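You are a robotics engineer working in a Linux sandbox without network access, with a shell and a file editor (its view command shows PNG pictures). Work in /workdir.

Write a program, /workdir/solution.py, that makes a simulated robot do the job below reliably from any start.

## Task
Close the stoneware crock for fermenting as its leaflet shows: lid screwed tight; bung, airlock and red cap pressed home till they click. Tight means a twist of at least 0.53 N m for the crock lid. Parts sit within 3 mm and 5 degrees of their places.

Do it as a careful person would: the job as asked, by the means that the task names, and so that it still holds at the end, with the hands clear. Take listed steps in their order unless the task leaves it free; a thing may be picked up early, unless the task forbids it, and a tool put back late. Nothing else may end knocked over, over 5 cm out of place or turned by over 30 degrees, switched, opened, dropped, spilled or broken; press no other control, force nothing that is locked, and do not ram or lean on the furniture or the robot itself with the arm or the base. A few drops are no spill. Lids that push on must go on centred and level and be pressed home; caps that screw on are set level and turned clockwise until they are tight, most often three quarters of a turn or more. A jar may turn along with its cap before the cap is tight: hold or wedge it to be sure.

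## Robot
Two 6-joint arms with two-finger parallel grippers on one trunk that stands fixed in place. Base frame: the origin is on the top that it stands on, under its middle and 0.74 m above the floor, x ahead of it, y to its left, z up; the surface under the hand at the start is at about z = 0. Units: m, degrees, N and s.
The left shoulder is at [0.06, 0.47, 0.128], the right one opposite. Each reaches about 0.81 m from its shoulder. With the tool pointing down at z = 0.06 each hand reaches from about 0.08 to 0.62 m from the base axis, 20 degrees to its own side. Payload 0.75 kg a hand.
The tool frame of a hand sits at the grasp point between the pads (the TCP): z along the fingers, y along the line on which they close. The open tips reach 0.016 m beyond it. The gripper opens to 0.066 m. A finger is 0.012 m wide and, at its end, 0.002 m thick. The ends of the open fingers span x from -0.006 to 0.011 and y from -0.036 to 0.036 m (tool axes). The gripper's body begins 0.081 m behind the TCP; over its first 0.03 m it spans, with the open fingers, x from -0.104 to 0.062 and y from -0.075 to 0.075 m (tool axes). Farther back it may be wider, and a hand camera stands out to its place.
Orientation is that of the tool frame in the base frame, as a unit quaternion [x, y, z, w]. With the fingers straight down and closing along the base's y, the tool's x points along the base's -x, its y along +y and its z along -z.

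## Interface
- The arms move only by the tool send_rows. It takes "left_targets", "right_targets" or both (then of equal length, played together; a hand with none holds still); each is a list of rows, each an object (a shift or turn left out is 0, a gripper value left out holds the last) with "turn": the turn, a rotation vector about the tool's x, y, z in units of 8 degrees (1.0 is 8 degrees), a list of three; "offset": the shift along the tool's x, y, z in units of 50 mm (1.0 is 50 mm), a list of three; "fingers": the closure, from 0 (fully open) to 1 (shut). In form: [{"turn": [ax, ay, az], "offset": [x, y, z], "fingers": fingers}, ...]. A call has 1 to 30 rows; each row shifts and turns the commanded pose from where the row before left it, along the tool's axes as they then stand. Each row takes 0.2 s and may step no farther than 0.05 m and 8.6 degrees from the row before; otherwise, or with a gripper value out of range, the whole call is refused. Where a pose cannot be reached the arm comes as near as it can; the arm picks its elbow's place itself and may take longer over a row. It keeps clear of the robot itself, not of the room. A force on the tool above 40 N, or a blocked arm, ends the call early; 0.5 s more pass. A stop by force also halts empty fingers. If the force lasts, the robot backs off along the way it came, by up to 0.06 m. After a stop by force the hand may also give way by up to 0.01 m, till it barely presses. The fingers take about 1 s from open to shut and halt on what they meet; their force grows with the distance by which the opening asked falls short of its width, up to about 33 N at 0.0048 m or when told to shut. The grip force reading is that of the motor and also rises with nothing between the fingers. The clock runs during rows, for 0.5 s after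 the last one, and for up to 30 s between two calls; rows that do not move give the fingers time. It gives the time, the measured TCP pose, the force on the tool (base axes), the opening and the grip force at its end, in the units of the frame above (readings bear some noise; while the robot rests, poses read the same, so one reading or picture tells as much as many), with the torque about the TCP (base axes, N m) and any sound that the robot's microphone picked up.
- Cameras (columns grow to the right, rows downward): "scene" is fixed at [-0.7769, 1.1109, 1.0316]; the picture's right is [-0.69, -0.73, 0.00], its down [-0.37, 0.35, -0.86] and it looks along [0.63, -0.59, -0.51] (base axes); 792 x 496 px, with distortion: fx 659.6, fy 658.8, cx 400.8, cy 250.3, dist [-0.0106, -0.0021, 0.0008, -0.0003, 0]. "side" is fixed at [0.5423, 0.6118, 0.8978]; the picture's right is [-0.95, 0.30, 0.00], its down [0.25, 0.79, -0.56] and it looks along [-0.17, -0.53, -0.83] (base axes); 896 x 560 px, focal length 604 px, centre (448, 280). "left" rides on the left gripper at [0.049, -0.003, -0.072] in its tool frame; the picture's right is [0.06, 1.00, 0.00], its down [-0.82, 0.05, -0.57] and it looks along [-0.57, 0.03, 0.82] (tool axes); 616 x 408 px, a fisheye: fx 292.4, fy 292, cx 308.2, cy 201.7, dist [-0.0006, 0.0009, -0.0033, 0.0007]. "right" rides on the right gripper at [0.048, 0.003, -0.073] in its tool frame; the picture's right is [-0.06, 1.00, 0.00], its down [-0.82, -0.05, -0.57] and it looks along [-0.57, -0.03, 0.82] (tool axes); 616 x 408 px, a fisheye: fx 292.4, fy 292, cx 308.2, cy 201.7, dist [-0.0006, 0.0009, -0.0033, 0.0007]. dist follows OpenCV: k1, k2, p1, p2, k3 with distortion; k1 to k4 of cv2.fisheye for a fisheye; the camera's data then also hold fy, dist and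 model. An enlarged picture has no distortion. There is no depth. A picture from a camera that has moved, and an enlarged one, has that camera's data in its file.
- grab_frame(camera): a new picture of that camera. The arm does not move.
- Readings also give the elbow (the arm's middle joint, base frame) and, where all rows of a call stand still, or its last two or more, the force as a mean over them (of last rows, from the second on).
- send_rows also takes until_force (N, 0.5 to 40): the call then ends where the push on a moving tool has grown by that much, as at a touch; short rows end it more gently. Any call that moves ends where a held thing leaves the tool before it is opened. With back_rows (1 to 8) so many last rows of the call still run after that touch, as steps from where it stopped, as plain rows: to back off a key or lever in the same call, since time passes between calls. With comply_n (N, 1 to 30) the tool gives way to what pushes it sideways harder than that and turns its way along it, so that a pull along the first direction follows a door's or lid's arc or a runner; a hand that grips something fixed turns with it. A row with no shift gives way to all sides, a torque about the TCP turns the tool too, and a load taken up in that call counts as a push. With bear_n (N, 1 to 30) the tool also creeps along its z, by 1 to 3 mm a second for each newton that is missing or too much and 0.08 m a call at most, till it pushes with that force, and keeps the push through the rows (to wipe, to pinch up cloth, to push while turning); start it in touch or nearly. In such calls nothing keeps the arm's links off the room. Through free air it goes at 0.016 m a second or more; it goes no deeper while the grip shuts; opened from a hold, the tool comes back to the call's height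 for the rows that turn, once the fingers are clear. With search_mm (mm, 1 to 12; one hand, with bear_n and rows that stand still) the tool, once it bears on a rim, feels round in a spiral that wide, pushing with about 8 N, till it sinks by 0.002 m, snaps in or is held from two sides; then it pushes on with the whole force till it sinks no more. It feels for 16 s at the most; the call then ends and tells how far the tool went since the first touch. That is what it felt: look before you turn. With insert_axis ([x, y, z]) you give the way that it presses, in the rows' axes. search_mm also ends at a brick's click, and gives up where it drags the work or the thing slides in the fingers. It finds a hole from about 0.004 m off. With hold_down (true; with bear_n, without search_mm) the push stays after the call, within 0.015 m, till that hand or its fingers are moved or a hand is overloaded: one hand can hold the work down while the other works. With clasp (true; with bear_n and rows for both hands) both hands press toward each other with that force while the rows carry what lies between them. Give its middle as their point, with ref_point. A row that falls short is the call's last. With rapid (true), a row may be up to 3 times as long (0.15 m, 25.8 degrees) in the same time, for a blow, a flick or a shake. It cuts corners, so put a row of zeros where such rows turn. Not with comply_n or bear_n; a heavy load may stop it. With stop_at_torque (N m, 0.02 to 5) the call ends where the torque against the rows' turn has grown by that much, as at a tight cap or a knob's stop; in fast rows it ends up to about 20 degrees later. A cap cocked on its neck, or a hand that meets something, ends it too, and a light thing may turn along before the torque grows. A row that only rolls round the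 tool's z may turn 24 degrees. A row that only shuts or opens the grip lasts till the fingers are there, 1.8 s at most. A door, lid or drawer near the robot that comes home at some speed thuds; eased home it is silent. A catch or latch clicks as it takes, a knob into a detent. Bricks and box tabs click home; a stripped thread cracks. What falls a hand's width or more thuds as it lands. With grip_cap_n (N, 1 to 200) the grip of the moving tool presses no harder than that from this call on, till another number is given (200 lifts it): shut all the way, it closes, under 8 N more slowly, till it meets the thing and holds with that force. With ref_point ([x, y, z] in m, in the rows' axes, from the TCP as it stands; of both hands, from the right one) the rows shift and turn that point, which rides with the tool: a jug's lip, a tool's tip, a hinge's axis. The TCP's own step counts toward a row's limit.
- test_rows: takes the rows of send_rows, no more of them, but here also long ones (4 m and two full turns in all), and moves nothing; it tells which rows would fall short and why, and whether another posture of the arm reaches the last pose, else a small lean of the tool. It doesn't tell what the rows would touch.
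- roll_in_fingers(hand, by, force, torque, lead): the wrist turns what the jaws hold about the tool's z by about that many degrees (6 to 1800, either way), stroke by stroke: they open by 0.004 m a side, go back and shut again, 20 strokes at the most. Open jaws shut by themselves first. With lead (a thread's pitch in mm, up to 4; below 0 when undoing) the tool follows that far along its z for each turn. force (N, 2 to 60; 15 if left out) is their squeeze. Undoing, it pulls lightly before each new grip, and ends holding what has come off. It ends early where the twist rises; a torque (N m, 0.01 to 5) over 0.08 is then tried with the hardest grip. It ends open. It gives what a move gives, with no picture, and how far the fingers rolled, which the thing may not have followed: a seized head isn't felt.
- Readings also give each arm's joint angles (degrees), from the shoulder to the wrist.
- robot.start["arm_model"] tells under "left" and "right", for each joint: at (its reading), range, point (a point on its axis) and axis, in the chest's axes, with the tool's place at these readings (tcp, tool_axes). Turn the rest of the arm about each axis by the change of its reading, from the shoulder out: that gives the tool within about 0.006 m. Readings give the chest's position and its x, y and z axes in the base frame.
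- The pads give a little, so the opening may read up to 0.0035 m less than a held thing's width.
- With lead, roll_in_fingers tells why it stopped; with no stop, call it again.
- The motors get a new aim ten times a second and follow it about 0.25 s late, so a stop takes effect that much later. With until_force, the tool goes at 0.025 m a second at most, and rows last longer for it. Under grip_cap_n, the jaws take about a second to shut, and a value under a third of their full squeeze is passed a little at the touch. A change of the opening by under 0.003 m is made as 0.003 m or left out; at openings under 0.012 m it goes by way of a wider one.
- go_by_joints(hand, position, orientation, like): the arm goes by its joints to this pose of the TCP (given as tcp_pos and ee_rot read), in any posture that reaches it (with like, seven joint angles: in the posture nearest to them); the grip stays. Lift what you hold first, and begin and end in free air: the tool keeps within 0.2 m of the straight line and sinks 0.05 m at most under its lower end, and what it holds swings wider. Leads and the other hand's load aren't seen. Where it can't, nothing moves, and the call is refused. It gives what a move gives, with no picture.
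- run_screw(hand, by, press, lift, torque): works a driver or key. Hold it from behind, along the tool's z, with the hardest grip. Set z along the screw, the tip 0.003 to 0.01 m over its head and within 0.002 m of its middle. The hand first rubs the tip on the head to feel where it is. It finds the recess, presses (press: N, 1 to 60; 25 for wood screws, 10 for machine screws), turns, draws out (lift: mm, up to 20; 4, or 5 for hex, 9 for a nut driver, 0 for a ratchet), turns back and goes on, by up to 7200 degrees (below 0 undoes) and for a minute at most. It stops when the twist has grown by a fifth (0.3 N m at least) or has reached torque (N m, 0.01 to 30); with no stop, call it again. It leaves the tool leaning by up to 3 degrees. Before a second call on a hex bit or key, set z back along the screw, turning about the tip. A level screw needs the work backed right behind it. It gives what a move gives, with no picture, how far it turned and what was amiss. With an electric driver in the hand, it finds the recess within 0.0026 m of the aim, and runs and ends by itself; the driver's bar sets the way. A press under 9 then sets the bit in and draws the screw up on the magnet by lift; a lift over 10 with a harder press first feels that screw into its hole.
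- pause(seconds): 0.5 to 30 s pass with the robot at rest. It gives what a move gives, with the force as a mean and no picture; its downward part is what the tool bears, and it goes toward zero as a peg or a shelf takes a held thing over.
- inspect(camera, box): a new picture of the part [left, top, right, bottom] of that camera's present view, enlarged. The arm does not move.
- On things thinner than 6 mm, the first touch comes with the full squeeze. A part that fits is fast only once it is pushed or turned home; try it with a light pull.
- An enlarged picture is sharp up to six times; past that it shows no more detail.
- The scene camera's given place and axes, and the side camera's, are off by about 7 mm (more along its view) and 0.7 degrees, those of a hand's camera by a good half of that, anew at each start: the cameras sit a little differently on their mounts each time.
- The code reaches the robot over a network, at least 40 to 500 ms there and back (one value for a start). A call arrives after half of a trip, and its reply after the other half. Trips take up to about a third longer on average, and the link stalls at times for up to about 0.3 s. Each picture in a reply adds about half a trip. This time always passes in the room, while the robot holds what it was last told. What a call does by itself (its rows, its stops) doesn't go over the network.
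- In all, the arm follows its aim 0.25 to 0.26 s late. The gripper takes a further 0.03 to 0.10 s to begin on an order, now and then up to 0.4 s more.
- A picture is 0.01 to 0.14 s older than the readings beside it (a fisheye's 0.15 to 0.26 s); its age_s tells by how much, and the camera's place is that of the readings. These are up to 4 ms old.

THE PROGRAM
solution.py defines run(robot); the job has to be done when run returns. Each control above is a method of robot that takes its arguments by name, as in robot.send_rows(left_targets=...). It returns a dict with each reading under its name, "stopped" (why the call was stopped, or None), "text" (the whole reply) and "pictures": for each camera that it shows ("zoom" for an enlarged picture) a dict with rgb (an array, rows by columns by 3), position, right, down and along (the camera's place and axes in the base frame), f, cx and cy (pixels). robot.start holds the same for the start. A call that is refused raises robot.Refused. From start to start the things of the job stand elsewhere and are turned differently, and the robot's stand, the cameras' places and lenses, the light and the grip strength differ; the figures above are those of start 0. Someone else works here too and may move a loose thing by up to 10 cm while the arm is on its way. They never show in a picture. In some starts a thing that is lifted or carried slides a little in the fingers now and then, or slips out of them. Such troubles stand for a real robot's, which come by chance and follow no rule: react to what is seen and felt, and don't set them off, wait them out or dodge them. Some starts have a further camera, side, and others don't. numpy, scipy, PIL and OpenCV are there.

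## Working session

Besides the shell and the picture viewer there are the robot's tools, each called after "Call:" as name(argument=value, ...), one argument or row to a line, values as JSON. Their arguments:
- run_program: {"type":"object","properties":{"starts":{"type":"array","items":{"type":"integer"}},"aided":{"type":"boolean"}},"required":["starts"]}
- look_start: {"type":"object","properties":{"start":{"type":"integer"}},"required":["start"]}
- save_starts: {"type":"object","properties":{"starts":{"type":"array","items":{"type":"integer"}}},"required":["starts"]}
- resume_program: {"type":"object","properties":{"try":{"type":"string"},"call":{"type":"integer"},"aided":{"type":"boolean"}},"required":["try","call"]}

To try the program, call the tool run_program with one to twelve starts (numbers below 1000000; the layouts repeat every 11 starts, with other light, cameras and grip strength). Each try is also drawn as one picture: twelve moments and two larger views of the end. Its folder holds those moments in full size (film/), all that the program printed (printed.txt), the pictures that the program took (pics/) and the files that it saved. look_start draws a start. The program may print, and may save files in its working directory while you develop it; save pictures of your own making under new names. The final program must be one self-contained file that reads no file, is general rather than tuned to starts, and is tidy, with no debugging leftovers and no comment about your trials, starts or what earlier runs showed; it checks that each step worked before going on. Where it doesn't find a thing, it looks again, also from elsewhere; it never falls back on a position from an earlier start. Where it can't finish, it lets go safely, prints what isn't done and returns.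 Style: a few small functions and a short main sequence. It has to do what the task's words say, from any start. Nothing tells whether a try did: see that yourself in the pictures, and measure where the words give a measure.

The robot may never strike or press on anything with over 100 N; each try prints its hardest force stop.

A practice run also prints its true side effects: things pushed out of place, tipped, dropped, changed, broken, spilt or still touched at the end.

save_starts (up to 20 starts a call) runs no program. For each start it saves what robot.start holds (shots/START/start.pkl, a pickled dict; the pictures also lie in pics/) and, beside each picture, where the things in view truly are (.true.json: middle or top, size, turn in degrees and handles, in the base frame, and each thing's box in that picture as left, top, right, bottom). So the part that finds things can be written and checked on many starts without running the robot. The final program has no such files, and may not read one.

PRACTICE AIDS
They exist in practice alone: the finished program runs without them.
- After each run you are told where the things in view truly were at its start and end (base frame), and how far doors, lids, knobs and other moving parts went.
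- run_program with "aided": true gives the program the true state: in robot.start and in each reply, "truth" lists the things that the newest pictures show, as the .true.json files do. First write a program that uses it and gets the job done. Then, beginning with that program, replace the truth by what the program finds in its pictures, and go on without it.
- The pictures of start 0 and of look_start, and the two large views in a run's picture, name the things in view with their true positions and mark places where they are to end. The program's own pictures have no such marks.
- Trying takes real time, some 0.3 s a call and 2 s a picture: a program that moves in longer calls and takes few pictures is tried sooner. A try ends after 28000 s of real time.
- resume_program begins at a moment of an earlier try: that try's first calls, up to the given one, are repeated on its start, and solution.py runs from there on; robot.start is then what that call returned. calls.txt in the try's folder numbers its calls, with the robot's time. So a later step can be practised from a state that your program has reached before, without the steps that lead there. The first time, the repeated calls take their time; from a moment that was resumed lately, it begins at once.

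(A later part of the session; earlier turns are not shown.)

Call:
resume_program(
  try="029_start30",
  call=38,
  aided=true,
)

```text
start 30: the program ran to its end; ended at 763 s after 394 calls; force stops 0; side effects: none; picture: runs/030_start30/film.png
truly, at the start (base frame, m): stoneware crock middle [0.312, 0.045, 0.081], turned -92.0 degrees; glass weight middle [0.249, 0.194, 0.017], turned -98.0 degrees; rubber seal middle [0.388, 0.24, 0.015], turned -104.0 degrees; airlock float middle [0.158, 0.14, 0.015], turned 23.0 degrees; crock lid middle [0.378, -0.191, 0.022], turned -152.0 degrees; rubber bung middle [0.176, -0.17, 0.013], turned -153.0 degrees; airlock middle [0.17, -0.086, 0.017], turned -18.0 degrees; airlock cap middle [0.193, -0.333, 0.006], turned -103.0 degrees; airlock holder middle [0.25, -0.18, 0.013], turned -90.0 degrees; seal rest middle [0.388, 0.24, 0.006], turned -104.0 degrees; fermenting crock leaflet middle [0.582, 0.296, 0.133], turned -91.0 degrees; light switch rocker middle [0.684, 0.15, 0.453], turned to 7.0 degrees (shut -7.0, open 7.0)
truly, at the end (base frame, m): stoneware crock middle [0.312, 0.045, 0.081], turned -92.0 degrees; glass weight middle [0.249, 0.194, 0.017], turned -98.0 degrees; rubber seal middle [0.376, 0.252, 0.015], turned -109.0 degrees; airlock float middle [0.151, 0.152, 0.015], turned 19.0 degrees; crock lid middle [0.378, -0.191, 0.022], turned -152.0 degrees; rubber bung middle [0.128, -0.176, 0.013], turned -23.0 degrees; airlock middle [0.17, -0.086, 0.017], turned -18.0 degrees; airlock cap middle [0.213, -0.327, 0.006], turned -106.0 degrees; airlock holder middle [0.25, -0.18, 0.013], turned -90.0 degrees; seal rest middle [0.375, 0.248, 0.006], turned -107.0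 degrees; lemon quarter middle [0.171, -0.625, 0.019], turned -38.0 degrees; lemon quarter middle [0.074, -0.62, 0.019], turned -55.0 degrees; lemon board middle [0.12, -0.655, 0.005], turned -90.0 degrees; fermenting crock leaflet middle [0.582, 0.296, 0.133], turned -91.0 degrees; lemon quarter middle [0.163, -0.7, 0.019], turned -63.0 degrees
truly, parts that move: light switch rocker turns from -7 (shut) to 7 (open) degrees: 7 at the start, 7 to 7 on the way, 7 at the end
63 bung 0.035 moved [ 1.6 -1.3  9.3] tilt 0 [0.0, 0.026]
88 bung 0.04 moved [-50.1  -7.7   9.5] tilt 180 [0.0, 0.026]
109 float 0.035 moved [-0.3  1.8 15.7] tilt 0 [0.0, 0.03]
130 float 0.04 moved [-3.8  3.2 15. ] tilt 0 [0.0, 0.03]
151 float 0.05 moved [-2.   0.9 14.2] tilt 0 [0.0, 0.03]
172 float 0.06 moved [-5.   3.  15.2] tilt 0 [0.0, 0.03]
194 float 0.08 moved [-1.3  0.3 15. ] tilt 0 [0.0, 0.03]
238 cap 0.035 moved [-6.1 -5.8  7.1] tilt 0 [0.0, 0.012]
259 cap 0.04 moved [12.2  1.3  7.2] tilt 0 [0.0, 0.012]
281 cap 0.05 moved [-0.5 -2.6  7.1] tilt 0 [0.0, 0.012]
302 cap 0.06 moved [ 7.7 -1.   6.7] tilt 0 [0.0, 0.012]
325 cap 0.08 moved [-2.5 -5.7  6.5] tilt 0 [0.0, 0.012]
347 seal 0.035 moved [-1.6  0.8 -0.7] tilt 0 [0.012, 0.018]
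369 seal 0.04 moved [-2.9 -0.  -0.9] tilt 0 [0.012, 0.018]
390 seal 0.05 moved [-5.5  0.3 -0.8] tilt 0 [0.012, 0.018]
411 seal 0.06 moved [-0.7 -1.6 -1.1] tilt 0 [0.012, 0.018]
432 seal 0.08 moved [ 2.3 -0.4 -1.4] tilt 0 [0.012, 0.018]
```

```bash
cd /workdir && wc src/*.py && cat src/a_head.py src/b_belief.py
```

```text
  129   884  5863 src/a_head.py
   88   507  4105 src/b_belief.py
  285  2069 14332 src/c_vision.py
   81   616  4341 src/d_plan.py
  181  1108  9151 src/e_move.py
   72   360  2788 src/f_find.py
  307  1924 14695 src/g_steps.py
   63   243  2380 src/h_main.py
 1206  7711 57655 total
"""Closes a fermenting crock: weight, seal, lid, bung, airlock, float and cap, in the leaflet's order.

Every part is a solid of revolution. Its outline is fitted in the hand cameras' pictures, and one
Kalman filter learns from these fits where the parts are and how far the arms are off their readings.
"""
from collections import namedtuple
from contextlib import suppress
from functools import partial
from itertools import product

import cv2
import numpy as np
from numpy.linalg import inv, norm, solve
from scipy.spatial.transform import Rotation

MM, DEG = 1e-3, np.pi / 180
RANDOM = np.random.default_rng(0)
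OTHER = {'left': 'right', 'right': 'left'}
SIDE = {'left': 1, 'right': -1}
YAWS = np.arange(0, 360, 10) * DEG

# Profile: (radius, height) in mm, anticlockwise. Edges: the corners of it that show as circles.
# Colour: log red/green, log green and log blue/green against the table's, each with its leeway.
Shape = namedtuple('Shape', 'profile edges colour leeway')
SHAPES = {
    'crock': Shape([(0, 0), (56.4, 0), (66, 15), (73, 30), (77, 45), (79.2, 60), (80, 75), (79.2, 92), (77.5, 103),
                    (73.2, 115), (67.5, 125), (59.6, 135), (54, 141), (54, 157), (42.5, 157), (42.5, 161.5),
                    (41, 161.5), (41, 100), (0, 100)], [7, 13, 16], (.42, -.9, -.45), (.25, .6, .5)),
    'weight': Shape([(0, 0), (37, 0), (37, 11), (35.3, 14), (10.9, 14), (10.9, 33), (0, 33)],
                    [1, 2], (-.17, -.1, -.06), (.06, .4, .06)),
    'seal': Shape([(44, 0), (53, 0), (53, 5.5), (44, 5.5), (44, 0)], [0, 1, 2, 3], (.86, -.8, -.36), (.25, .45, .2)),
    'lid': Shape([(0, 0), (59.8, 0), (59.8, 16), (58.3, 20), (19.8, 20), (19.8, 44), (11.7, 44), (10.5, 42.5),
                  (10.5, 20), (0, 20)], [1, 3, 5, 7], (.06, 0, .02), (.04, .4, .06)),
    'bung': Shape([(0, 0), (8.5, 0), (10, 4.9), (10, 13.6), (14.55, 13.6), (14.55, 25.3), (6.2, 25.3), (4.6, 23.3),
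                   (4.6, 1), (0, 1)], [1, 4, 5], (.06, -1.3, .03), (.15, .55, .15)),
    'airlock': Shape([(0, 0), (3.1, 0), (4.3, 2.9), (4.3, 19.1), (17.3, 19.1), (17.3, 43), (17.3, 43.9), (17.3, 74),
                      (14.9, 74), (14.9, 22), (0, 22)], [1, 4, 5, 6, 7, 8], (-.02, 0, .055), (.05, .3, .035)),
    'float': Shape([(0, 0), (11.35, 0), (11.35, 30), (0, 30)], [1, 2], (-.3, -.4, .44), (.3, .6, .22)),
    'cap': Shape([(0, 0), (20.8, 0), (20.8, 12), (0, 12)], [1, 2], (1.05, -1, -.05), (.4, .6, .2)),
}
PROFILE = {name: np.array(shape.profile) * MM for name, shape in SHAPES.items()}
GLASSY = ('weight', 'airlock')

# A finger in the tool frame, in mm, with y counted from its pad: cross-sections (z, x0, x1, y0, y1)
# that hold it, and the straight edges that a hand's own camera sees against the table.
FINGER = np.array([(15.3, -1.4, 8.3, 0, 1.6), (-14, -11.8, 14.2, 2.8, 14.4), (-45, -23, 28, 6, 32),
                   (-62, -28, 28, 8, 34)]) * MM
FINGER_EDGES = np.array([((8.3, 0, 15.25), (-1.4, -.1, 14.9)), ((-1.4, -.1, 14.9), (-11.8, 2.8, -14)),
                         ((8.3, 1.6, 15.25), (14.2, 14.4, -14))]) * MM


# ---------------------------------------------------------------- frames and arm kinematics

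def pose(R=np.eye(3), p=(0, 0, 0)):
    R, p = np.asarray(R), np.asarray(p)
    T = np.zeros(np.broadcast_shapes(R.shape[:-2], p.shape[:-1]) + (4, 4))
    T[..., :3, :3], T[..., :3, 3], T[..., 3, 3] = R, p, 1
    return T


def shift(x=0., y=0., z=0.):
    return pose(p=np.stack(np.broadcast_arrays(x, y, z), -1))


def spin(axis, angle):
    T, i, j = shift(0. * np.asarray(angle)), (axis + 1) % 3, (axis + 2) % 3
    T[..., i, i] = T[..., j, j] = np.cos(angle)
    T[..., j, i], T[..., i, j] = np.sin(angle), -np.sin(angle)
    return T


def up(height, T):
    return shift(z=height) @ T


def step(v):
    """The transform for a shift and a rotation vector."""
    return pose(Rotation.from_rotvec(v[..., 3:]).as_matrix(), v[..., :3])


def between(A, B):
    """The step that leads from A to B, in A's axes."""
    D = inv(A) @ B
    return np.concatenate([D[..., :3, 3], Rotation.from_matrix(D[..., :3, :3]).as_rotvec()], -1)


def carry(T, X):
    return X @ np.swapaxes(T[..., :3, :3], -1, -2) + T[..., None, :3, 3]


def unit(v):
    return v / (norm(v, axis=-1, keepdims=True) + 1e-12)


UPPER_ARM, FOREARM, WRIST, ELBOW_SET = .3059, .3, .1997, 11.3 * DEG
JOINT_RANGE = np.array([(-150, -60, 33, -168, 17, -168), (150, 66, 165, 168, 120, 168)]) * DEG


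def shoulder(hand):
    return shift(.06, .47 * SIDE[hand], .128)


def links(hand, q):
    """The frames of elbow and tool for joint angles q (swing, lean, bend, roll, pitch, twist)."""
    q = np.moveaxis(q, -1, 0)
    upper = shoulder(hand) @ spin(2, q[0]) @ spin(1, q[1] + ELBOW_SET)
    elbow = upper @ shift(z=UPPER_ARM) @ spin(1, q[2] - ELBOW_SET)
    return elbow, elbow @ shift(z=FOREARM) @ spin(2, q[3]) @ spin(1, q[4]) @ spin(2, q[5]) @ shift(z=WRIST)


def joints(hand, T):
    """The joint angles for tool pose T; out of reach the elbow comes out straight."""
    w = (T @ shift(z=-WRIST) - shoulder(hand))[..., :3, 3]
    far = norm(w, axis=-1)
    bend = np.arccos(np.clip((far ** 2 - UPPER_ARM ** 2 - FOREARM ** 2) / (2 * UPPER_ARM * FOREARM), -1, 1))
    lean = np.arccos(w[..., 2] / far) - np.arctan2(FOREARM * np.sin(bend), UPPER_ARM + FOREARM * np.cos(bend))
    swing = np.arctan2(w[..., 1], w[..., 0])
    W = spin(1, -lean - bend) @ spin(2, -swing) @ T
    return np.stack([swing, lean - ELBOW_SET, bend + ELBOW_SET, np.arctan2(W[..., 1, 2], W[..., 0, 2]),
                     np.arccos(np.clip(W[..., 2, 2], -1, 1)), np.arctan2(W[..., 2, 1], -W[..., 2, 0])], -1)


def joint_room(q):
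    return np.minimum(q - JOINT_RANGE[0], JOINT_RANGE[1] - q).min(-1)


def pointing(yaw, tilt):
    """The tool pointing down, its camera on the side opposite to yaw, then tilted towards yaw."""
    return spin(2, yaw) @ spin(1, np.pi - tilt)


# ---------------------------------------------------------------- what is known

def spread(mm, degrees):
    return np.r_[np.broadcast_to(mm, 3) * MM, np.broadcast_to(degrees, 3) * DEG]


ARM_ERRORS = {'joints': np.array([1.2, .6, .6, 3, 1.5, 2]) * DEG, 'base': spread(4, .4),
              'flex': spread(1, .25), 'mount': spread(3.5, .4)}


class Belief:
    """Kalman filter over blocks of six unknowns: the errors of each arm and the pose of each part."""

    def __init__(self, start):
        names = [(hand, error) for hand in SIDE for error in ARM_ERRORS] + list(SHAPES)
        self.block = {name: slice(6 * i, 6 * i + 6) for i, name in enumerate(names)}
        self.x, self.P = np.zeros(6 * len(names)), np.zeros((6 * len(names),) * 2)
        self.reading, self.opening, self.parent, self.anchor = {}, {}, {}, {}
        self.read(start)
        self.mount = {hand: inv(self.reading[hand]) @ camera_pose(start['pictures'][hand]) for hand in SIDE}
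        self.flexed_at = {hand: joints(hand, self.reading[hand]) for hand in SIDE}
        for hand in SIDE:
            for error, sigma in ARM_ERRORS.items():
                self.doubt((hand, error), sigma)

    def read(self, reply):
        for hand in SIDE:
            if hand + '_tcp_pos' in reply:
                turn = Rotation.from_quat(reply[hand + '_ee_rot']).as_matrix()
                self.reading[hand] = pose(turn, reply[hand + '_tcp_pos'])
                self.opening[hand] = reply[hand + '_opening']

    def doubt(self, name, sigma, keep=1.):
        b = self.block[name]
        self.x[b] *= keep
        self.P[b] *= keep
        self.P[:, b] *= keep
        self.P[b, b] += np.diag(sigma ** 2)

    def age(self, hand):
        """What the arm bends by is forgotten as its posture changes."""
        q = joints(hand, self.reading[hand])
        keep = .98 * np.exp(-(norm(q - self.flexed_at[hand]) / (30 * DEG)) ** 2)
        self.doubt((hand, 'flex'), ARM_ERRORS['flex'] * np.sqrt(1 - keep ** 2), keep)
        self.flexed_at[hand] = q

    def put(self, name, T, parent, sigma):
        """From now on the part at T rides with parent: a hand, the crock or None for the table."""
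        self.parent[name], self.anchor[name] = parent, inv(self.frame(parent)) @ T
        self.doubt(name, sigma, keep=0.)

    def frame(self, name, x=None):
        x = self.x if x is None else x
        if name is None:
            return np.eye(4)
        if name in SHAPES:
            return self.frame(self.parent[name], x) @ self.anchor[name] @ step(x[self.block[name]])
        offsets, base, flex = (x[self.block[name, error]] for error in ('joints', 'base', 'flex'))
        q = joints(name, self.reading[name])
        read, true = links(name, np.array([q, q + offsets]))[1]
        return shoulder(name) @ step(base) @ inv(shoulder(name)) @ true @ inv(read) @ self.reading[name] @ step(flex)

    def camera(self, hand, x=None):
        x = self.x if x is None else x
        return self.frame(hand, x) @ self.mount[hand] @ step(x[self.block[hand, 'mount']])

    def blocks_under(self, name):
        if name in SHAPES:
            return [name] + self.blocks_under(self.parent[name])
        return [(name, error) for error in ARM_ERRORS] if name else []

    def seen_from(self, hand, name):
        """The pose of a part or hand in a camera's frame, and its Jacobian by the unknowns."""
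        M, J = inv(self.camera(hand)) @ self.frame(name), np.zeros((6, len(self.x)))
        for block in set(self.blocks_under(hand) + self.blocks_under(name)):
            for i in np.arange(len(self.x))[self.block[block]]:
                x = self.x + 1e-5 * (np.arange(len(self.x)) == i)
                J[:, i] = between(M, inv(self.camera(hand, x)) @ self.frame(name, x)) / 1e-5
        return M, J

    def learn(self, J, H, g, floor):
        """Takes in a fit with information H and gradient g, trusting it no further than floor."""
        gain = self.P @ J.T @ inv(np.eye(6) + H @ (J @ self.P @ J.T + floor))
        self.x += gain @ g
        self.P -= gain @ H @ J @ self.P
        self.P = (self.P + self.P.T) / 2
```

```bash
cd /workdir && cat src/c_vision.py src/d_plan.py
```

```text
# ---------------------------------------------------------------- pictures

Fit = namedtuple('Fit', 'step H g share')
Find = namedtuple('Find', 'worth pose fit')


def camera_pose(picture):
    axes = np.array([picture['right'], picture['down'], picture['along']]).T
    return pose(Rotation.from_matrix(axes).as_matrix(), picture['position'])


class View:
    """One picture of a hand's camera, fisheye or enlarged."""

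    def __init__(self, hand, picture):
        self.hand, self.picture, self.rgb = hand, picture, picture['rgb'].astype(np.float32)
        self.tone = cv2.GaussianBlur(np.sqrt(self.rgb + 2), (0, 0), .8)
        gx, gy = (cv2.Sobel(self.tone, cv2.CV_32F, *d) / 8 for d in ((1, 0), (0, 1)))
        grain = np.dstack([(gx * gx - gy * gy).sum(2), (2 * gx * gy).sum(2)])
        strength = norm(grain, axis=2, keepdims=True)
        self.noise = max(.025, float(np.sqrt(np.median(strength))))
        self.grain = grain / (strength + (3 * self.noise) ** 2)
        self.free = np.zeros(self.rgb.shape[:2], np.uint8)
        self.free[3:-3, 3:-3] = 1
        if picture.get('model') == 'fisheye':
            v, u = np.indices(self.free.shape)
            self.free[np.hypot(u - picture['cx'], v - picture['cy']) > picture['f']] = 0

    def project(self, X):
        p, r = self.picture, np.hypot(X[..., 0], X[..., 1]) + 1e-12
        if p.get('model') == 'fisheye':
            angle = np.arctan2(r, X[..., 2])
            scale = angle * np.polyval([*p['dist'][::-1], 1], np.minimum(angle, 1.3) ** 2) / r
        else:
            scale = 1 / np.maximum(X[..., 2], 1e-3)
        return X[..., :2] * scale[..., None] * [p['f'], p.get('fy', p['f'])] + [p['cx'], p['cy']]

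    def trace(self, M, X, tangent):
        """The pixels of outline points and the outline's normals there."""
        uv = self.project(carry(M, X))
        return uv, unit(self.project(carry(M, X + 1e-4 * tangent)) - uv)[..., ::-1] * [1, -1]

    def cover(self, X):
        """Leaves out what lies behind the hull of these points."""
        if X[:, 2].max() > 0:
            uv = self.project(X[X[:, 2] > 0]).clip(-3000, 3000)
            hull = cv2.convexHull(np.round(uv).astype(np.int32))
            cv2.fillConvexPoly(self.free, hull, 0)
            cv2.polylines(self.free, [hull], True, 0, 5)


def lookup(image, uv):
    u, v = np.round(np.moveaxis(uv, -1, 0)).astype(int)
    return image[v.clip(0, image.shape[0] - 1), u.clip(0, image.shape[1] - 1)]


def outline(name, M, gap):
    """For poses M in a camera's frame: points on the part's outline, their tangents and normals, and which face it."""
    profile, M = PROFILE[name], M[..., None, :, :]
    run = np.diff(profile, axis=0)
    out = unit(run[:, ::-1] * [1, -1])
    eye = -np.einsum('...ij,...i->...j', M[..., :3, :3], M[..., :3, 3])
    away, bearing = np.hypot(eye[..., 0], eye[..., 1]) + 1e-9, np.arctan2(eye[..., 1], eye[..., 0])
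    pieces = []

    def add(r, z, angle, along, normal, shown):
        r, z, c, s, shown = np.broadcast_arrays(r, z, np.cos(bearing + angle), np.sin(bearing + angle), shown)
        pieces.append((np.stack([r * c, r * s, z], -1),
                       np.stack([along[0] * c - along[2] * s, along[0] * s + along[2] * c, along[1] + 0 * c], -1),
                       np.stack([normal[0] * c, normal[0] * s, normal[1] + 0 * c], -1), shown[..., None]))

    for i in SHAPES[name].edges:
        r, z = profile[i]
        angle = np.linspace(0, 2 * np.pi, max(8, int(2 * np.pi * r / gap)), endpoint=False)
        facing = [n[0] * (away * np.cos(angle) - r) + n[1] * (eye[..., 2] - z) > 0 for n in (out[i - 1], out[i])]
        add(r, z, angle, (0, 0, 1), out[i - 1] + out[i], facing[0] | facing[1])
    for (r, z), (dr, dz), normal in zip(profile, run, out):
        if dz > gap / 3:
            count = int(np.ceil(np.hypot(dr, dz) / gap))
            u, grazing = (np.arange(count) + .5) / count, (r + dr * (eye[..., 2] - z) / dz) / away
            for side in (1, -1):
                add(r + u * dr, z + u * dz, side * np.arccos(grazing.clip(-1, 1)), unit(np.array([dr, dz, 0])),
                    normal, abs(grazing) < 1)
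    X, tangent, normal, shown = (np.concatenate(column, -2) for column in zip(*pieces))
    return X, tangent, normal, shown[..., 0]


def hides(name, M, X):
    """Which points X of the camera's frame lie behind the part at M."""
    X, eye = carry(inv(M), X), inv(M)[:3, 3]
    ray, hit = eye - X, np.zeros(len(X), bool)
    for (r0, z0), (r1, z1) in zip(PROFILE[name], PROFILE[name][1:]):
        if z0 == z1:
            t = (z0 - X[:, 2]) / (ray[:, 2] + 1e-12)
            r = norm(X[:, :2] + t[:, None] * ray[:, :2], axis=1)
            hit |= (t > 0) & (t < 1) & ((r - r0) * (r - r1) <= 0)
            continue
        slope = (r1 - r0) / (z1 - z0)
        cone = lambda p, lead: np.c_[p[:, :2], 1j * (lead + slope * p[:, 2])]
        at, by = cone(X, r0 - slope * z0), cone(ray, 0)
        a, b, c = ((u * v).sum(1).real for u, v in ((by, by), (at, by), (at, at)))
        for side in (1, -1):
            t = (side * np.sqrt(np.maximum(b * b - a * c, 0)) - b) / (a + 1e-15)
            z = X[:, 2] + t * ray[:, 2]
            hit |= (b * b > a * c) & (t > 0) & (t < 1) & ((z - z0) * (z - z1) <= 0)
    return hit


def likeness(view, M, X, tangent, shown, blur):
    """How well the picture's edges run along an outline, for each of the poses M."""
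    uv, n = view.trace(M, X, tangent)
    grain = lookup(cv2.GaussianBlur(view.grain * view.free[..., None], (0, 0), blur), uv)
    along = grain[..., 0] * (n[..., 0] ** 2 - n[..., 1] ** 2) + grain[..., 1] * 2 * n[..., 0] * n[..., 1]
    return (along * shown).sum(-1) / np.maximum(shown.sum(-1), 1)


def scatter(S, count):
    return RANDOM.multivariate_normal(np.zeros(6), S, count, check_valid='ignore')


def rough_fit(view, M, S, X, tangent):
    """The step from M, within the covariance S, that lays the outline best on the picture's edges."""
    few = RANDOM.permutation(len(X))[:70]
    X, tangent = X[few], tangent[few]
    uv, size = view.project(carry(M, X)), 1.5
    blur = np.sqrt(np.mean((view.project(carry(M @ step(scatter(S, 50)), X)) - uv) ** 2))
    best, weight = np.zeros((1, 6)), inv(S + 1e-10 * np.eye(6))
    while blur * size > 1:
        tries = np.r_[best, best[RANDOM.integers(len(best), size=1200)] + size * scatter(S, 1200)]
        score = likeness(view, M @ step(tries), X, tangent, np.ones(len(X)), np.clip(blur * size / 8, .7, 5))
        score *= np.exp(-np.einsum('ni,ij,nj->n', tries, weight, tries) / 150)
        best, size = tries[np.argsort(-score)[:20]], size / 2.5
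    return best[0]


def nearest_edges(view, uv, n, reach):
    """How far along its normal each point has an edge, and how clear that edge is (0 to 1)."""
    s = np.arange(-reach - 1.5, reach + 1.6, .5)
    strips = [((uv + k * n[:, ::-1] * [1, -1])[:, None] + s[:, None] * n[:, None]).astype(np.float32)
              for k in (-1.5, 0, 1.5)]
    tone = np.mean([cv2.remap(view.tone, strip, None, cv2.INTER_LINEAR) for strip in strips], 0)
    slope = norm(tone[:, 2:] - tone[:, :-2], axis=2)
    before, at, after, s = slope[:, :-2], slope[:, 1:-1], slope[:, 2:], s[2:-2]
    peak = at * ((at >= before) & (at >= after))
    j = np.arange(len(uv)), (np.sqrt(peak) * np.exp(-(s / reach) ** 2)).argmax(1)
    fine = np.clip((before[j] - after[j]) / (before[j] - 2 * at[j] + after[j] - 1e-9), -1, 1) / 4
    return s[j[1]] + fine, peak[j] ** 2 / (peak[j] ** 2 + (3 * view.noise) ** 2)


def fine_fit(view, M, S, delta, points):
    """Refines the step from M on the edges. Gives it with its information, gradient and share of matched points."""
    for reach in (4, 3, 2, 2, 1.5, 1.5):
        X, tangent = points(M @ step(delta))
        if len(X) < 12:
            return Fit(delta, np.zeros((6, 6)), np.zeros(6), 0.)
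        uv, n = view.trace(M @ step(delta), X, tangent)
        off, clear = nearest_edges(view, uv, n, reach)
        A = ((view.project(carry(M @ step(delta + 1e-5 * np.eye(6)), X)) - uv) * n).sum(-1).T / 1e-5
        wanted = off + A @ delta
        for _ in range(4):
            weight = clear / (1 + ((wanted - A @ delta) / (reach / 3)) ** 2)
            H, g = A.T @ (A * weight[:, None]), A.T @ (wanted * weight)
            delta = S @ solve(np.eye(6) + H @ S, g)
    return Fit(delta, H, g, np.mean(clear * (abs(wanted - A @ delta) < 1)))


def finger_corners(opening, side):
    return np.array([[(x, side * (y + opening / 2), z) for x in (x0, x1) for y in (y0, y1)]
                     for z, x0, x1, y0, y1 in FINGER])


def cover_fingers(belief, view):
    for hand in SIDE:
        M = inv(belief.camera(view.hand)) @ belief.frame(hand)
        for side in (1, -1):
            corners = finger_corners(belief.opening[hand], side)
            rims = np.linspace(corners, corners[:, [1, 3, 0, 2]], 4, axis=1)
            slices = np.concatenate([np.linspace(a, b, 3) for a, b in zip(rims, rims[1:])]).reshape(-1, 16, 3)
            for a, b in zip(slices, slices[1:]):
                view.cover(carry(M, np.r_[a, b]))


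def fit_mount(belief, view):
    """Learns from the open fingers in a hand's own picture how its camera sits."""
    a, b = FINGER_EDGES[:, 0], FINGER_EDGES[:, 1]
    X = np.linspace(a, b, 18)[2:-2].reshape(-1, 3) + [0, belief.opening[view.hand] / 2, 0]
    X, tangent = (np.r_[v, v * [1, -1, 1]] for v in (X, np.tile(unit(b - a), (14, 1))))
    M, J = belief.seen_from(view.hand, view.hand)
    S = J @ belief.P @ J.T
    _, H, g, share = fine_fit(view, M, S, rough_fit(view, M, S, X, tangent), lambda _: (X, tangent))
    if share > .6:
        belief.learn(J, H, g, np.diag(spread(.15, .05) ** 2))
    return share > .6


def visible_outline(belief, view, name, M):
    size = PROFILE[name].max()
    X, tangent, normal, shown = outline(name, M, np.clip(5 * norm(M[:3, 3]) / view.picture['f'], size / 60, size / 8))
    skin = carry(M, X + .3 * MM * normal)
    shown &= lookup(view.free, view.project(skin)) > 0
    for other in {name, *belief.parent}:
        if (other == name or other not in GLASSY) and shown.any():
            at = M if other == name else inv(belief.camera(view.hand)) @ belief.frame(other)
            shown[shown] = ~hides(other, at, skin[shown])
    return X[shown], tangent[shown]


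def match(belief, view, name, M, S):
    """Fits a part's outline within S of the pose M, as fine_fit does; None if too little of it is in sight."""
    X, tangent = visible_outline(belief, view, name, M)
    if len(X) >= 20:
        return fine_fit(view, M, S, rough_fit(view, M, S, X, tangent), partial(visible_outline, belief, view, name))


def fit_part(belief, view, name):
    """Fits a part near where it is believed to be. True if it is there, False if not, None if it can't be seen."""
    if len(visible_outline(belief, view, name, inv(belief.camera(view.hand)) @ belief.frame(name))[0]) < 20:
        return None
    M, J = belief.seen_from(view.hand, name)
    fit = match(belief, view, name, M, J @ belief.P @ J.T)
    if fit.share > .5:
        learn_fit(belief, view, name, fit)
    return bool(fit.share > .5)


def learn_fit(belief, view, name, fit):
    """Takes in a fit, allowing for the errors of the part's shape and of the picture."""
    M, J = belief.seen_from(view.hand, name)
    sight, size, pixel = unit(inv(M)[:3, 3]), PROFILE[name].max(), norm(M[:3, 3]) / view.picture['f']
    floor = np.diag(np.r_[[(.1 * MM + .2 * pixel) ** 2] * 3, [((.15 * MM + .3 * pixel) / size) ** 2] * 3])
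    floor[:3, :3] += np.outer(sight, sight) * (norm(M[:3, 3]) * (.05 * MM + .2 * pixel) / size) ** 2
    belief.learn(J, fit.H / 2, fit.g / 2, floor)


TABLE = np.mgrid[.03:.64:.004, -.56:.5:.004, 0:1].reshape(3, -1).T


def skin_points(name, share=1.):
    """Points on the part's surface, or drawn in to that share of its size."""
    middle = PROFILE[name].mean(0)
    r, z = (middle + share * (PROFILE[name] - middle)).T
    return carry(spin(2, np.arange(8) * np.pi / 4), np.c_[r, 0 * r, z]).reshape(-1, 3)


def resting_poses(name):
    """The ways in which a part may rest on the table, with its middle over the origin."""
    radius, height = PROFILE[name].max(0)
    if name == 'airlock':
        return spin(2, np.arange(0, 360, 15) * DEG) @ shift(z=radius) @ spin(1, np.pi / 2) @ shift(z=-height / 2)
    return shift(z=np.array([12 * MM * (name == 'seal')]))


def colour_map(view, table, colour, leeway):
    """How near each pixel comes to a colour (0 to 1), given pixels of which most show the bare table."""
    hue = np.log(cv2.GaussianBlur(view.rgb, (0, 0), 1.2) + 6)
    hue -= hue[..., 1:2] * [1, 0, 1]
    hue -= np.median(lookup(hue, table), 0)
    return view.free / (1 + (((hue - colour) / leeway) ** 2).sum(-1) ** 2 / 4)


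def search(belief, view, name):
    """Looks for a part on all of the table in view, by colour and outline. Gives the likeliest place, if any."""
    eye, rests, size = inv(belief.camera(view.hand)), resting_poses(name), PROFILE[name].max()
    uv = view.project(carry(eye, TABLE))
    in_view = (lookup(view.free, uv) > 0) & (norm(carry(eye, TABLE), axis=1) < .6)
    if in_view.sum() < 50:
        return None
    spots, uv, inside = pose(p=TABLE[in_view]), uv[in_view], RANDOM.permutation(skin_points(name, .75))[:48]
    like = colour_map(view, uv, SHAPES[name].colour, SHAPES[name].leeway)
    colour = lambda M: lookup(like, view.project(carry(M, inside))).mean(-1)
    scale = view.picture['f'] / np.median(norm((eye @ spots)[:, :3, 3], axis=1))
    busy = lookup(cv2.GaussianBlur(norm(view.grain, axis=2) * view.free, (0, 0), 14 * MM * scale), uv)
    spots = spots[np.argsort(-colour(eye @ spots @ rests[0]) * busy)[:max(300, 2000 // len(rests))]]
    M = (eye @ spots[:, None] @ rests).reshape(-1, 4, 4)
    X, tangent, _, shown = outline(name, M, size / 10)
    score, finds = colour(M) ** 2 * likeness(view, M, X, tangent, shown, max(1.5, 1.8 * MM * scale)), []
    for _ in range(5):
        best = M[score.argmax()]
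        score[(norm(M[:, :3, 3] - best[:3, 3], axis=1) < 12 * MM) & (M[:, :3, 2] @ best[:3, 2] > .9)] = -1
        fit = match(belief, view, name, best, np.diag(spread(4, (4, 4, 0)) ** 2))
        if fit:
            finds.append(Find(fit.share * colour(best @ step(fit.step)), inv(eye) @ best, fit))
    return max(finds, key=lambda find: find.worth, default=None)


# ---------------------------------------------------------------- keeping clear

# Balls (x, y, z, radius in mm) that hold the hand's body, its camera and the wrist, in the tool frame.
BODY = np.array([(0, 48, -98, 28), (0, -48, -98, 28), (0, 0, -120, 40), (-45, 0, -115, 25), (-85, 0, -112, 34),
                 (46, 0, -86, 20), (0, 0, -165, 38), (0, 0, -200, 42)]) * MM
FINGER_BALLS = np.array([(3, 1, 11, 4), (2, 4, 0, 8), (1, 8, -14, 13), (2, 18, -45, 24)]) * MM


def arm_balls(hand, q, opening):
    """Centres and radii of balls round the fingers, the hand and the forearm."""
    elbow, tool = links(hand, q)
    finger = FINGER_BALLS + [0, opening / 2, 0, 0]
    balls = np.r_[finger, finger * [1, -1, 1, 1], BODY]
    forearm = np.linspace((0, 0, 0), (0, 0, .24), 5)
    return np.concatenate([carry(tool, balls[:, :3]), carry(elbow, forearm)], -2), np.r_[balls[:, 3], [.04] * 5]


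def distance_to(name, T, X):
    """How far the points X are from the surface of a part at T."""
    X, corner, run = carry(inv(T), X), PROFILE[name][:-1], np.diff(PROFILE[name], axis=0)
    off = np.stack([np.hypot(X[..., 0], X[..., 1]), X[..., 2]], -1)[..., None, :] - corner
    along = ((off * run).sum(-1) / (run * run).sum(-1)).clip(0, 1)
    return norm(off - along[..., None] * run, axis=-1).min(-1)


def clearance(belief, hand, q, opening, touching=()):
    """The least distance of the arm, and of what it carries, from everything else, for each posture q."""
    X, r = arm_balls(hand, q, opening)
    tips = 2 * len(FINGER_BALLS)
    gaps = [norm(X[:, :tips + len(BODY)] - shoulder(hand)[:3, 3], axis=-1) - r[:tips + len(BODY)] - .07]
    for name, parent in belief.parent.items():
        if parent == hand and name not in touching:
            held = carry(inv(belief.frame(hand)) @ belief.frame(name), skin_points(name))
            X, r = np.concatenate([X, carry(links(hand, q)[1], held)], -2), np.r_[r, np.zeros(len(held))]
    other, other_r = arm_balls(OTHER[hand], joints(OTHER[hand], belief.frame(OTHER[hand])), .066)
    solid = slice(tips if touching else 0, None)
    x, y, z = np.moveaxis(X, -1, 0)
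    leaflet = np.maximum(.51 * z - .86 * (x - .48), .02 - y)
    gaps += [(np.minimum(z, leaflet) - r)[:, solid], np.hypot(x, y) - r - .045, .66 - x - r,
             (norm(X[..., None, :] - other, axis=-1) - other_r).min(-1) - r - .01]
    for name, parent in belief.parent.items():
        if parent != hand:
            gaps.append((distance_to(name, belief.frame(name), X) - r)[:, solid if name in touching else slice(None)])
    return np.concatenate(gaps, -1).min(-1)


def ease(belief, hand, T, opening, touching=()):
    """How comfortable each of the tool poses T is: 1 at best, below 0 where it can't be taken."""
    q = joints(hand, T.reshape(-1, 4, 4))
    worth = np.minimum(joint_room(q) / (20 * DEG), 1)
    can = worth > 0
    if can.any():
        worth[can] = np.minimum(worth[can], clearance(belief, hand, q[can], opening, touching) / .025)
    return worth.reshape(T.shape[:-2])


def joint_path(stops):
    """Postures through the stops, near enough to each other to be rows."""
    legs = [np.linspace(a, b, 2 + int(norm((b - a) * [1.4, 1.4, 1.2, .8, .9, .8]) / (5 * DEG)))[1:]
            for a, b in zip(stops, stops[1:])]
    return np.concatenate([stops[:1], *legs])


def route(belief, hand, goal):
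    """A clear way to the goal in joint angles, straight or through one or two stops; None if there is none."""
    start, end = joints(hand, belief.frame(hand)), joints(hand, goal)
    gap = lambda q: clearance(belief, hand, q, belief.opening[hand])
    ends, ways = gap(np.array([start, end])), []
    for attempt in range(300):
        share = np.sort(RANDOM.random((min(attempt, 1 + attempt % 2), 1)), 0)
        lift = RANDOM.normal([0, -10, 0, 0, 0, 0], [12, 12, 15, 8, 15, 8], (len(share), 6)) * DEG * (1 + attempt / 100)
        q = joint_path(np.array([start, *(start + share * (end - start) + lift).clip(*JOINT_RANGE), end]))
        run = np.r_[0, np.cumsum(norm(np.diff(q, axis=0), axis=1))]
        wanted = np.minimum(.035, np.minimum(ends[0] + .02 * run, ends[1] + .02 * (run[-1] - run)) - .004)
        if (gap(q) > wanted).all():
            ways.append(q)
            if attempt == 0 or len(ways) == 4:
                break
    return min(ways, key=len) if ways else None
```

```bash
cd /workdir && cat src/e_move.py src/f_find.py
```

```text
# ---------------------------------------------------------------- moving and looking

class Trouble(Exception):
    """A step that went wrong and may be tried again."""


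OPEN = .066
PLAY = np.array([.1, .75, .28, .1, .18, .15]) * DEG     # how far a joint's aim leads before it follows
STIFFNESS = np.array([100, 160, 300, 70, 70, 15])       # N m per radian that it leads beyond that
TIP = shift(3 * MM, 0, 13 * MM)
FINE, ROUGH = spread((.7, .7, 2), (.7, .7, 3)), spread((2, 2, 3), (1.5, 1.5, 3))


class Cell:
    """The robot together with what is known about it and its work."""

    def __init__(self, robot):
        self.robot, self.belief, self.felt = robot, Belief(robot.start), robot.start
        self.frame, self.moved, self.grip, self.snaps, self.pops = self.belief.frame, False, None, 0, 0
        self.slack, self.strain = ({hand: np.zeros(6) for hand in SIDE} for _ in range(2))

    def call(self, control, **arguments):
        try:
            reply = getattr(self.robot, control)(**arguments)
        except self.robot.Refused as refusal:
            raise Trouble(f'{control} was refused: {refusal}')
        self.belief.read(reply)
        self.felt, self.moved = {**self.felt, **reply}, control == 'send_rows'
        heard = str(reply.get('heard'))
        self.snaps, self.pops = self.snaps + heard.count('snap'), self.pops + heard.count('pop')
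        return reply

    def send(self, hand, rows, **options):
        """Plays the rows. True if they ended at the torque asked for; any other stop is trouble."""
        for first in range(0, len(rows), 30):
            stopped = self.call('send_rows', **{hand + '_targets': rows[first:first + 30]}, **options)['stopped']
            if stopped:
                self.strain[hand] = np.zeros(6)
                if 'torque grew' in stopped:
                    return True
                raise Trouble(stopped)
        return False

    def follow(self, hand, moves, pace, **options):
        """Moves the joints' aims by one move after the other, and by at most pace in a row."""
        aims = [joints(hand, self.belief.reading[hand]) + self.slack[hand] + self.strain[hand]]
        for move in moves:
            v = between(*links(hand, np.array([aims[-1], aims[-1] + move]))[1])
            count = 1 + int(max(abs(move).max() / pace, norm(v[:3]) / .046, norm(v[3:]) / (8 * DEG)))
            aims += list(np.linspace(aims[-1], aims[-1] + move, count + 1)[1:])
        path = links(hand, np.array(aims))[1]
        rows = [{'offset': list(v[:3] / .05), 'turn': list(v[3:] / (8 * DEG))} for v in between(path[:-1], path[1:])]
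        return self.send(hand, rows + [{}], **options)

    def play(self, hand, postures, pace):
        """Goes through the postures, from the present one on, taking up each joint's slack where it turns back."""
        moves, slack = np.diff(postures, axis=0), self.slack[hand]
        for move in moves:
            slack, before = np.where(abs(move) > 1e-6, np.sign(move) * PLAY, slack), slack
            move += slack - before
        self.follow(hand, moves, pace)
        self.slack[hand] = slack

    def push(self, hand, path, force, pace=.6 * DEG, **options):
        """Follows the tool poses in touch with the work, and bears down harder by force without tilting the tool."""
        q = joints(hand, np.array([self.frame(hand), *path]))
        lever = self.miss(hand, path[-1], links(hand, q[-1] + 1e-6 * np.eye(6))[1])[:, 2] / 1e-6
        moves = np.diff(q, axis=0) - force * lever / STIFFNESS / len(path)
        stopped = self.follow(hand, moves, pace, **options)
        if not stopped:
            self.strain[hand] += q[0] + moves.sum(0) - joints(hand, self.frame(hand))
        return stopped

    def relax(self, hand):
        """Takes most of the load off the work. What is left keeps it down and keeps it from being turned back."""
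        if self.strain[hand].any():
            self.follow(hand, [-self.strain[hand] * [.85, .85, .85, .85, .85, 0]], .6 * DEG)
            self.strain[hand] = np.zeros(6)

    def held(self, hand):
        return next((name for name, parent in self.belief.parent.items() if parent == hand), None)

    def miss(self, hand, T, goal):
        """The shift and turn in base axes from tool pose T to the goal, at the held part or else at the fingertips."""
        point = inv(self.frame(hand)) @ self.frame(self.held(hand)) if self.held(hand) else TIP
        v, R = between(T @ point, goal @ point), (T @ point)[:3, :3]
        return np.concatenate([v[..., :3] @ R.T, v[..., 3:] @ R.T], -1)

    def near(self, hand, goal, allowed):
        return abs(self.miss(hand, self.frame(hand), goal) / allowed).max() < 1

    def glide(self, hand, goal, allowed=FINE):
        """One short move towards the goal. Joints whose sticking would do more harm than good stay as they are."""
        q = joints(hand, self.frame(hand))
        wanted, here = joints(hand, goal) - q, links(hand, q)[1]
        J = self.miss(hand, here, links(hand, q + 1e-6 * np.eye(6))[1]).T / 1e-6 / allowed[:, None]
        choices = []
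        for used in np.array(list(np.ndindex((2,) * 6)))[1:]:
            move = np.linalg.lstsq(J * used, J @ wanted, rcond=1e-9)[0] * used
            unsure = used * (.06 * DEG + .03 * abs(move) + .1 * abs(np.sign(move) * PLAY - self.slack[hand]))
            choices.append((np.hypot(norm(J @ (move - wanted)), norm(J * unsure)), move))
        move = min(choices, key=lambda choice: choice[0])[1]
        self.play(hand, [q, q + move], 2 * DEG)

    def touches(self, hand):
        """Whether the hand bears on something with more than its joints' friction can feign."""
        return self.felt[hand + '_wrist_force'][2] > 9

    def settle(self, hand, goal, allowed=FINE, tries=6):
        """Repeats short moves until the soft arm really rests at the goal, but not against something in the way."""
        strain = np.zeros(3)
        for _ in range(tries):
            if self.near(hand, goal, allowed) or self.touches(hand) or norm(strain) > 14 * MM:
                break
            self.glide(hand, goal, allowed)
            strain += self.miss(hand, self.frame(hand), goal)[:3]

    def lift(self, hand, height):
        goal = up(height, self.frame(hand))
        self.glide(hand, goal)
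        if not self.near(hand, goal, spread(12, 10)):
            self.glide(hand, goal)

    def travel(self, hand, goal):
        if not self.near(hand, goal, spread(10, 4)):
            postures = route(self.belief, hand, goal)
            if postures is None:
                raise Trouble(f'no clear way for the {hand} hand')
            self.play(hand, postures, 8 * DEG)
            self.settle(hand, goal, spread(10, 4), 2)

    def fingers(self, hand, opening):
        if abs(self.belief.opening[hand] - min(opening, OPEN)) > 2 * MM:
            self.send(hand, [{'fingers': float(np.clip(1 - opening / OPEN, 0, 1))}, {}])

    def view(self, hand, around=None):
        """A new picture of the hand's camera, enlarged round the given points if there are any."""
        if self.moved:
            self.call('pause', seconds=.5)
        if around is None:
            picture = self.call('grab_frame', camera=hand)['pictures'][hand]
        else:
            wide = self.robot.start['pictures'][hand]
            uv = View(hand, wide).project(carry(inv(self.belief.camera(hand)), around))
            half = np.clip(.6 * np.ptp(uv, axis=0).max() + 8, 52, 180)
            middle = ((uv.min(0) + uv.max(0)) / 2).clip(half, np.array(wide['rgb'].shape[1::-1]) - half)
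            box = [int(v) for v in np.r_[middle - half, middle + half]]
            picture = self.call('inspect', camera=hand, box=box)['pictures']['zoom']
        self.belief.age(hand), self.belief.age(OTHER[hand])
        view = View(hand, picture)
        cover_fingers(self.belief, view)
        return view

    def look(self, hand, around=None):
        """Fits every known part in a new picture. Tells for each whether it was there, as fit_part does."""
        view = self.view(hand, around)
        return {name: fit_part(self.belief, view, name) for name in self.belief.parent}

    def skin(self, name, share=1.):
        return carry(self.frame(name), skin_points(name, share))


def rest(cell, *hands):
    for hand in hands:
        cell.travel(hand, shift(.2, .36 * SIDE[hand], .3) @ pointing(-40 * DEG * SIDE[hand], 0))


def watch(cell, hand, target, distance, tilts, across=None):
    """Brings the hand's camera to that distance from a point, if possible looking across the given direction."""
    yaw, tilt = (a.ravel() for a in np.meshgrid(YAWS, np.array(tilts) * DEG))
    T = shift(*target) @ pointing(yaw, tilt) @ shift(z=-distance) @ spin(1, 14 * DEG) @ shift(-.049, 0, .072)
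    worth = ease(cell.belief, hand, T, OPEN)
    if worth.max() < .2:
        raise Trouble(f'the {hand} camera finds no place to look from')
    worth += -.15 * norm(joints(hand, T)[:, [3, 5]], axis=1) - 9 * (worth < .2) + .1 * RANDOM.random(len(T))
    if across is not None:
        worth -= .4 * abs(T[:, :3, 1] @ across)
    cell.fingers(hand, OPEN)
    cell.travel(hand, T[worth.argmax()])


# ---------------------------------------------------------------- finding the parts

LOOKOUTS = [(.3, .03), (.15, .12), (.46, .16), (.3, .32), (.48, .36), (.14, .3), (.5, 0)]


def sliding(T, mm, degrees):
    """The spread of a part at T that may have slid and turned on what it rests on."""
    upward = abs(T[2, :3])
    return spread(mm * np.sqrt(1.001 - upward ** 2), degrees * upward * [1, 1, 0])


def spot(cell, view, name):
    """Searches a picture for a part, and takes the place for true if an enlarged picture bears it out."""
    found = search(cell.belief, view, name)
    if not found or found.worth < .28:
        return False
    close = cell.view(view.hand, carry(found.pose, skin_points(name, 1.5)))
    found = search(cell.belief, close, name)
    if not found or found.worth < .4:
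        return False
    level = spread(8 if name == 'seal' else .5, (.3, .3, 0))
    cell.belief.put(name, found.pose, None, sliding(found.pose, 40, 15) + level)
    learn_fit(cell.belief, close, name, found.fit)
    return True


def scan(cell, hand, target, distance, tilts, wanted):
    """Looks at a place on the table for the wanted parts. Gives those that are still missing."""
    try:
        watch(cell, hand, (*target, 0), distance, tilts)
    except Trouble:
        return wanted
    view = cell.view(hand)
    for name in cell.belief.parent:
        fit_part(cell.belief, view, name)
    return [name for name in wanted if not spot(cell, view, name)]


def survey(cell, wanted, at_least=0):
    """Looks over the table from above, then from aslant, until the wanted parts are found."""
    for tilts in ((10, 20, 30), (35, 45)):
        for first, last in ((0, 4), (4, None)):
            for hand in SIDE:
                for count, (x, y) in enumerate(LOOKOUTS[first:last]):
                    if wanted or count < at_least:
                        wanted = scan(cell, hand, (x, y * SIDE[hand]), .37, tilts, wanted)
                rest(cell, hand)
            if not wanted:
                return
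    raise Trouble('not found: ' + ', '.join(wanted))


def find(cell, name):
    """Looks closely for a part where it was last, and if it has gone, everywhere else on the table."""
    missing = [name]
    if name in cell.belief.parent:
        place = cell.skin(name).mean(0)[:2]
        hand = 'left' if place[1] > 0 else 'right'
        del cell.belief.parent[name]
        missing = scan(cell, hand, place, .25, (10, 20, 30), missing)
        rest(cell, hand)
    survey(cell, missing)


def get_bearings(cell, attempt):
    for hand in SIDE:
        if not attempt:
            fit_mount(cell.belief, View(hand, cell.robot.start['pictures'][hand]))
    rest(cell, *SIDE)
    survey(cell, [name for name in SHAPES if name not in cell.belief.parent], at_least=3)
```

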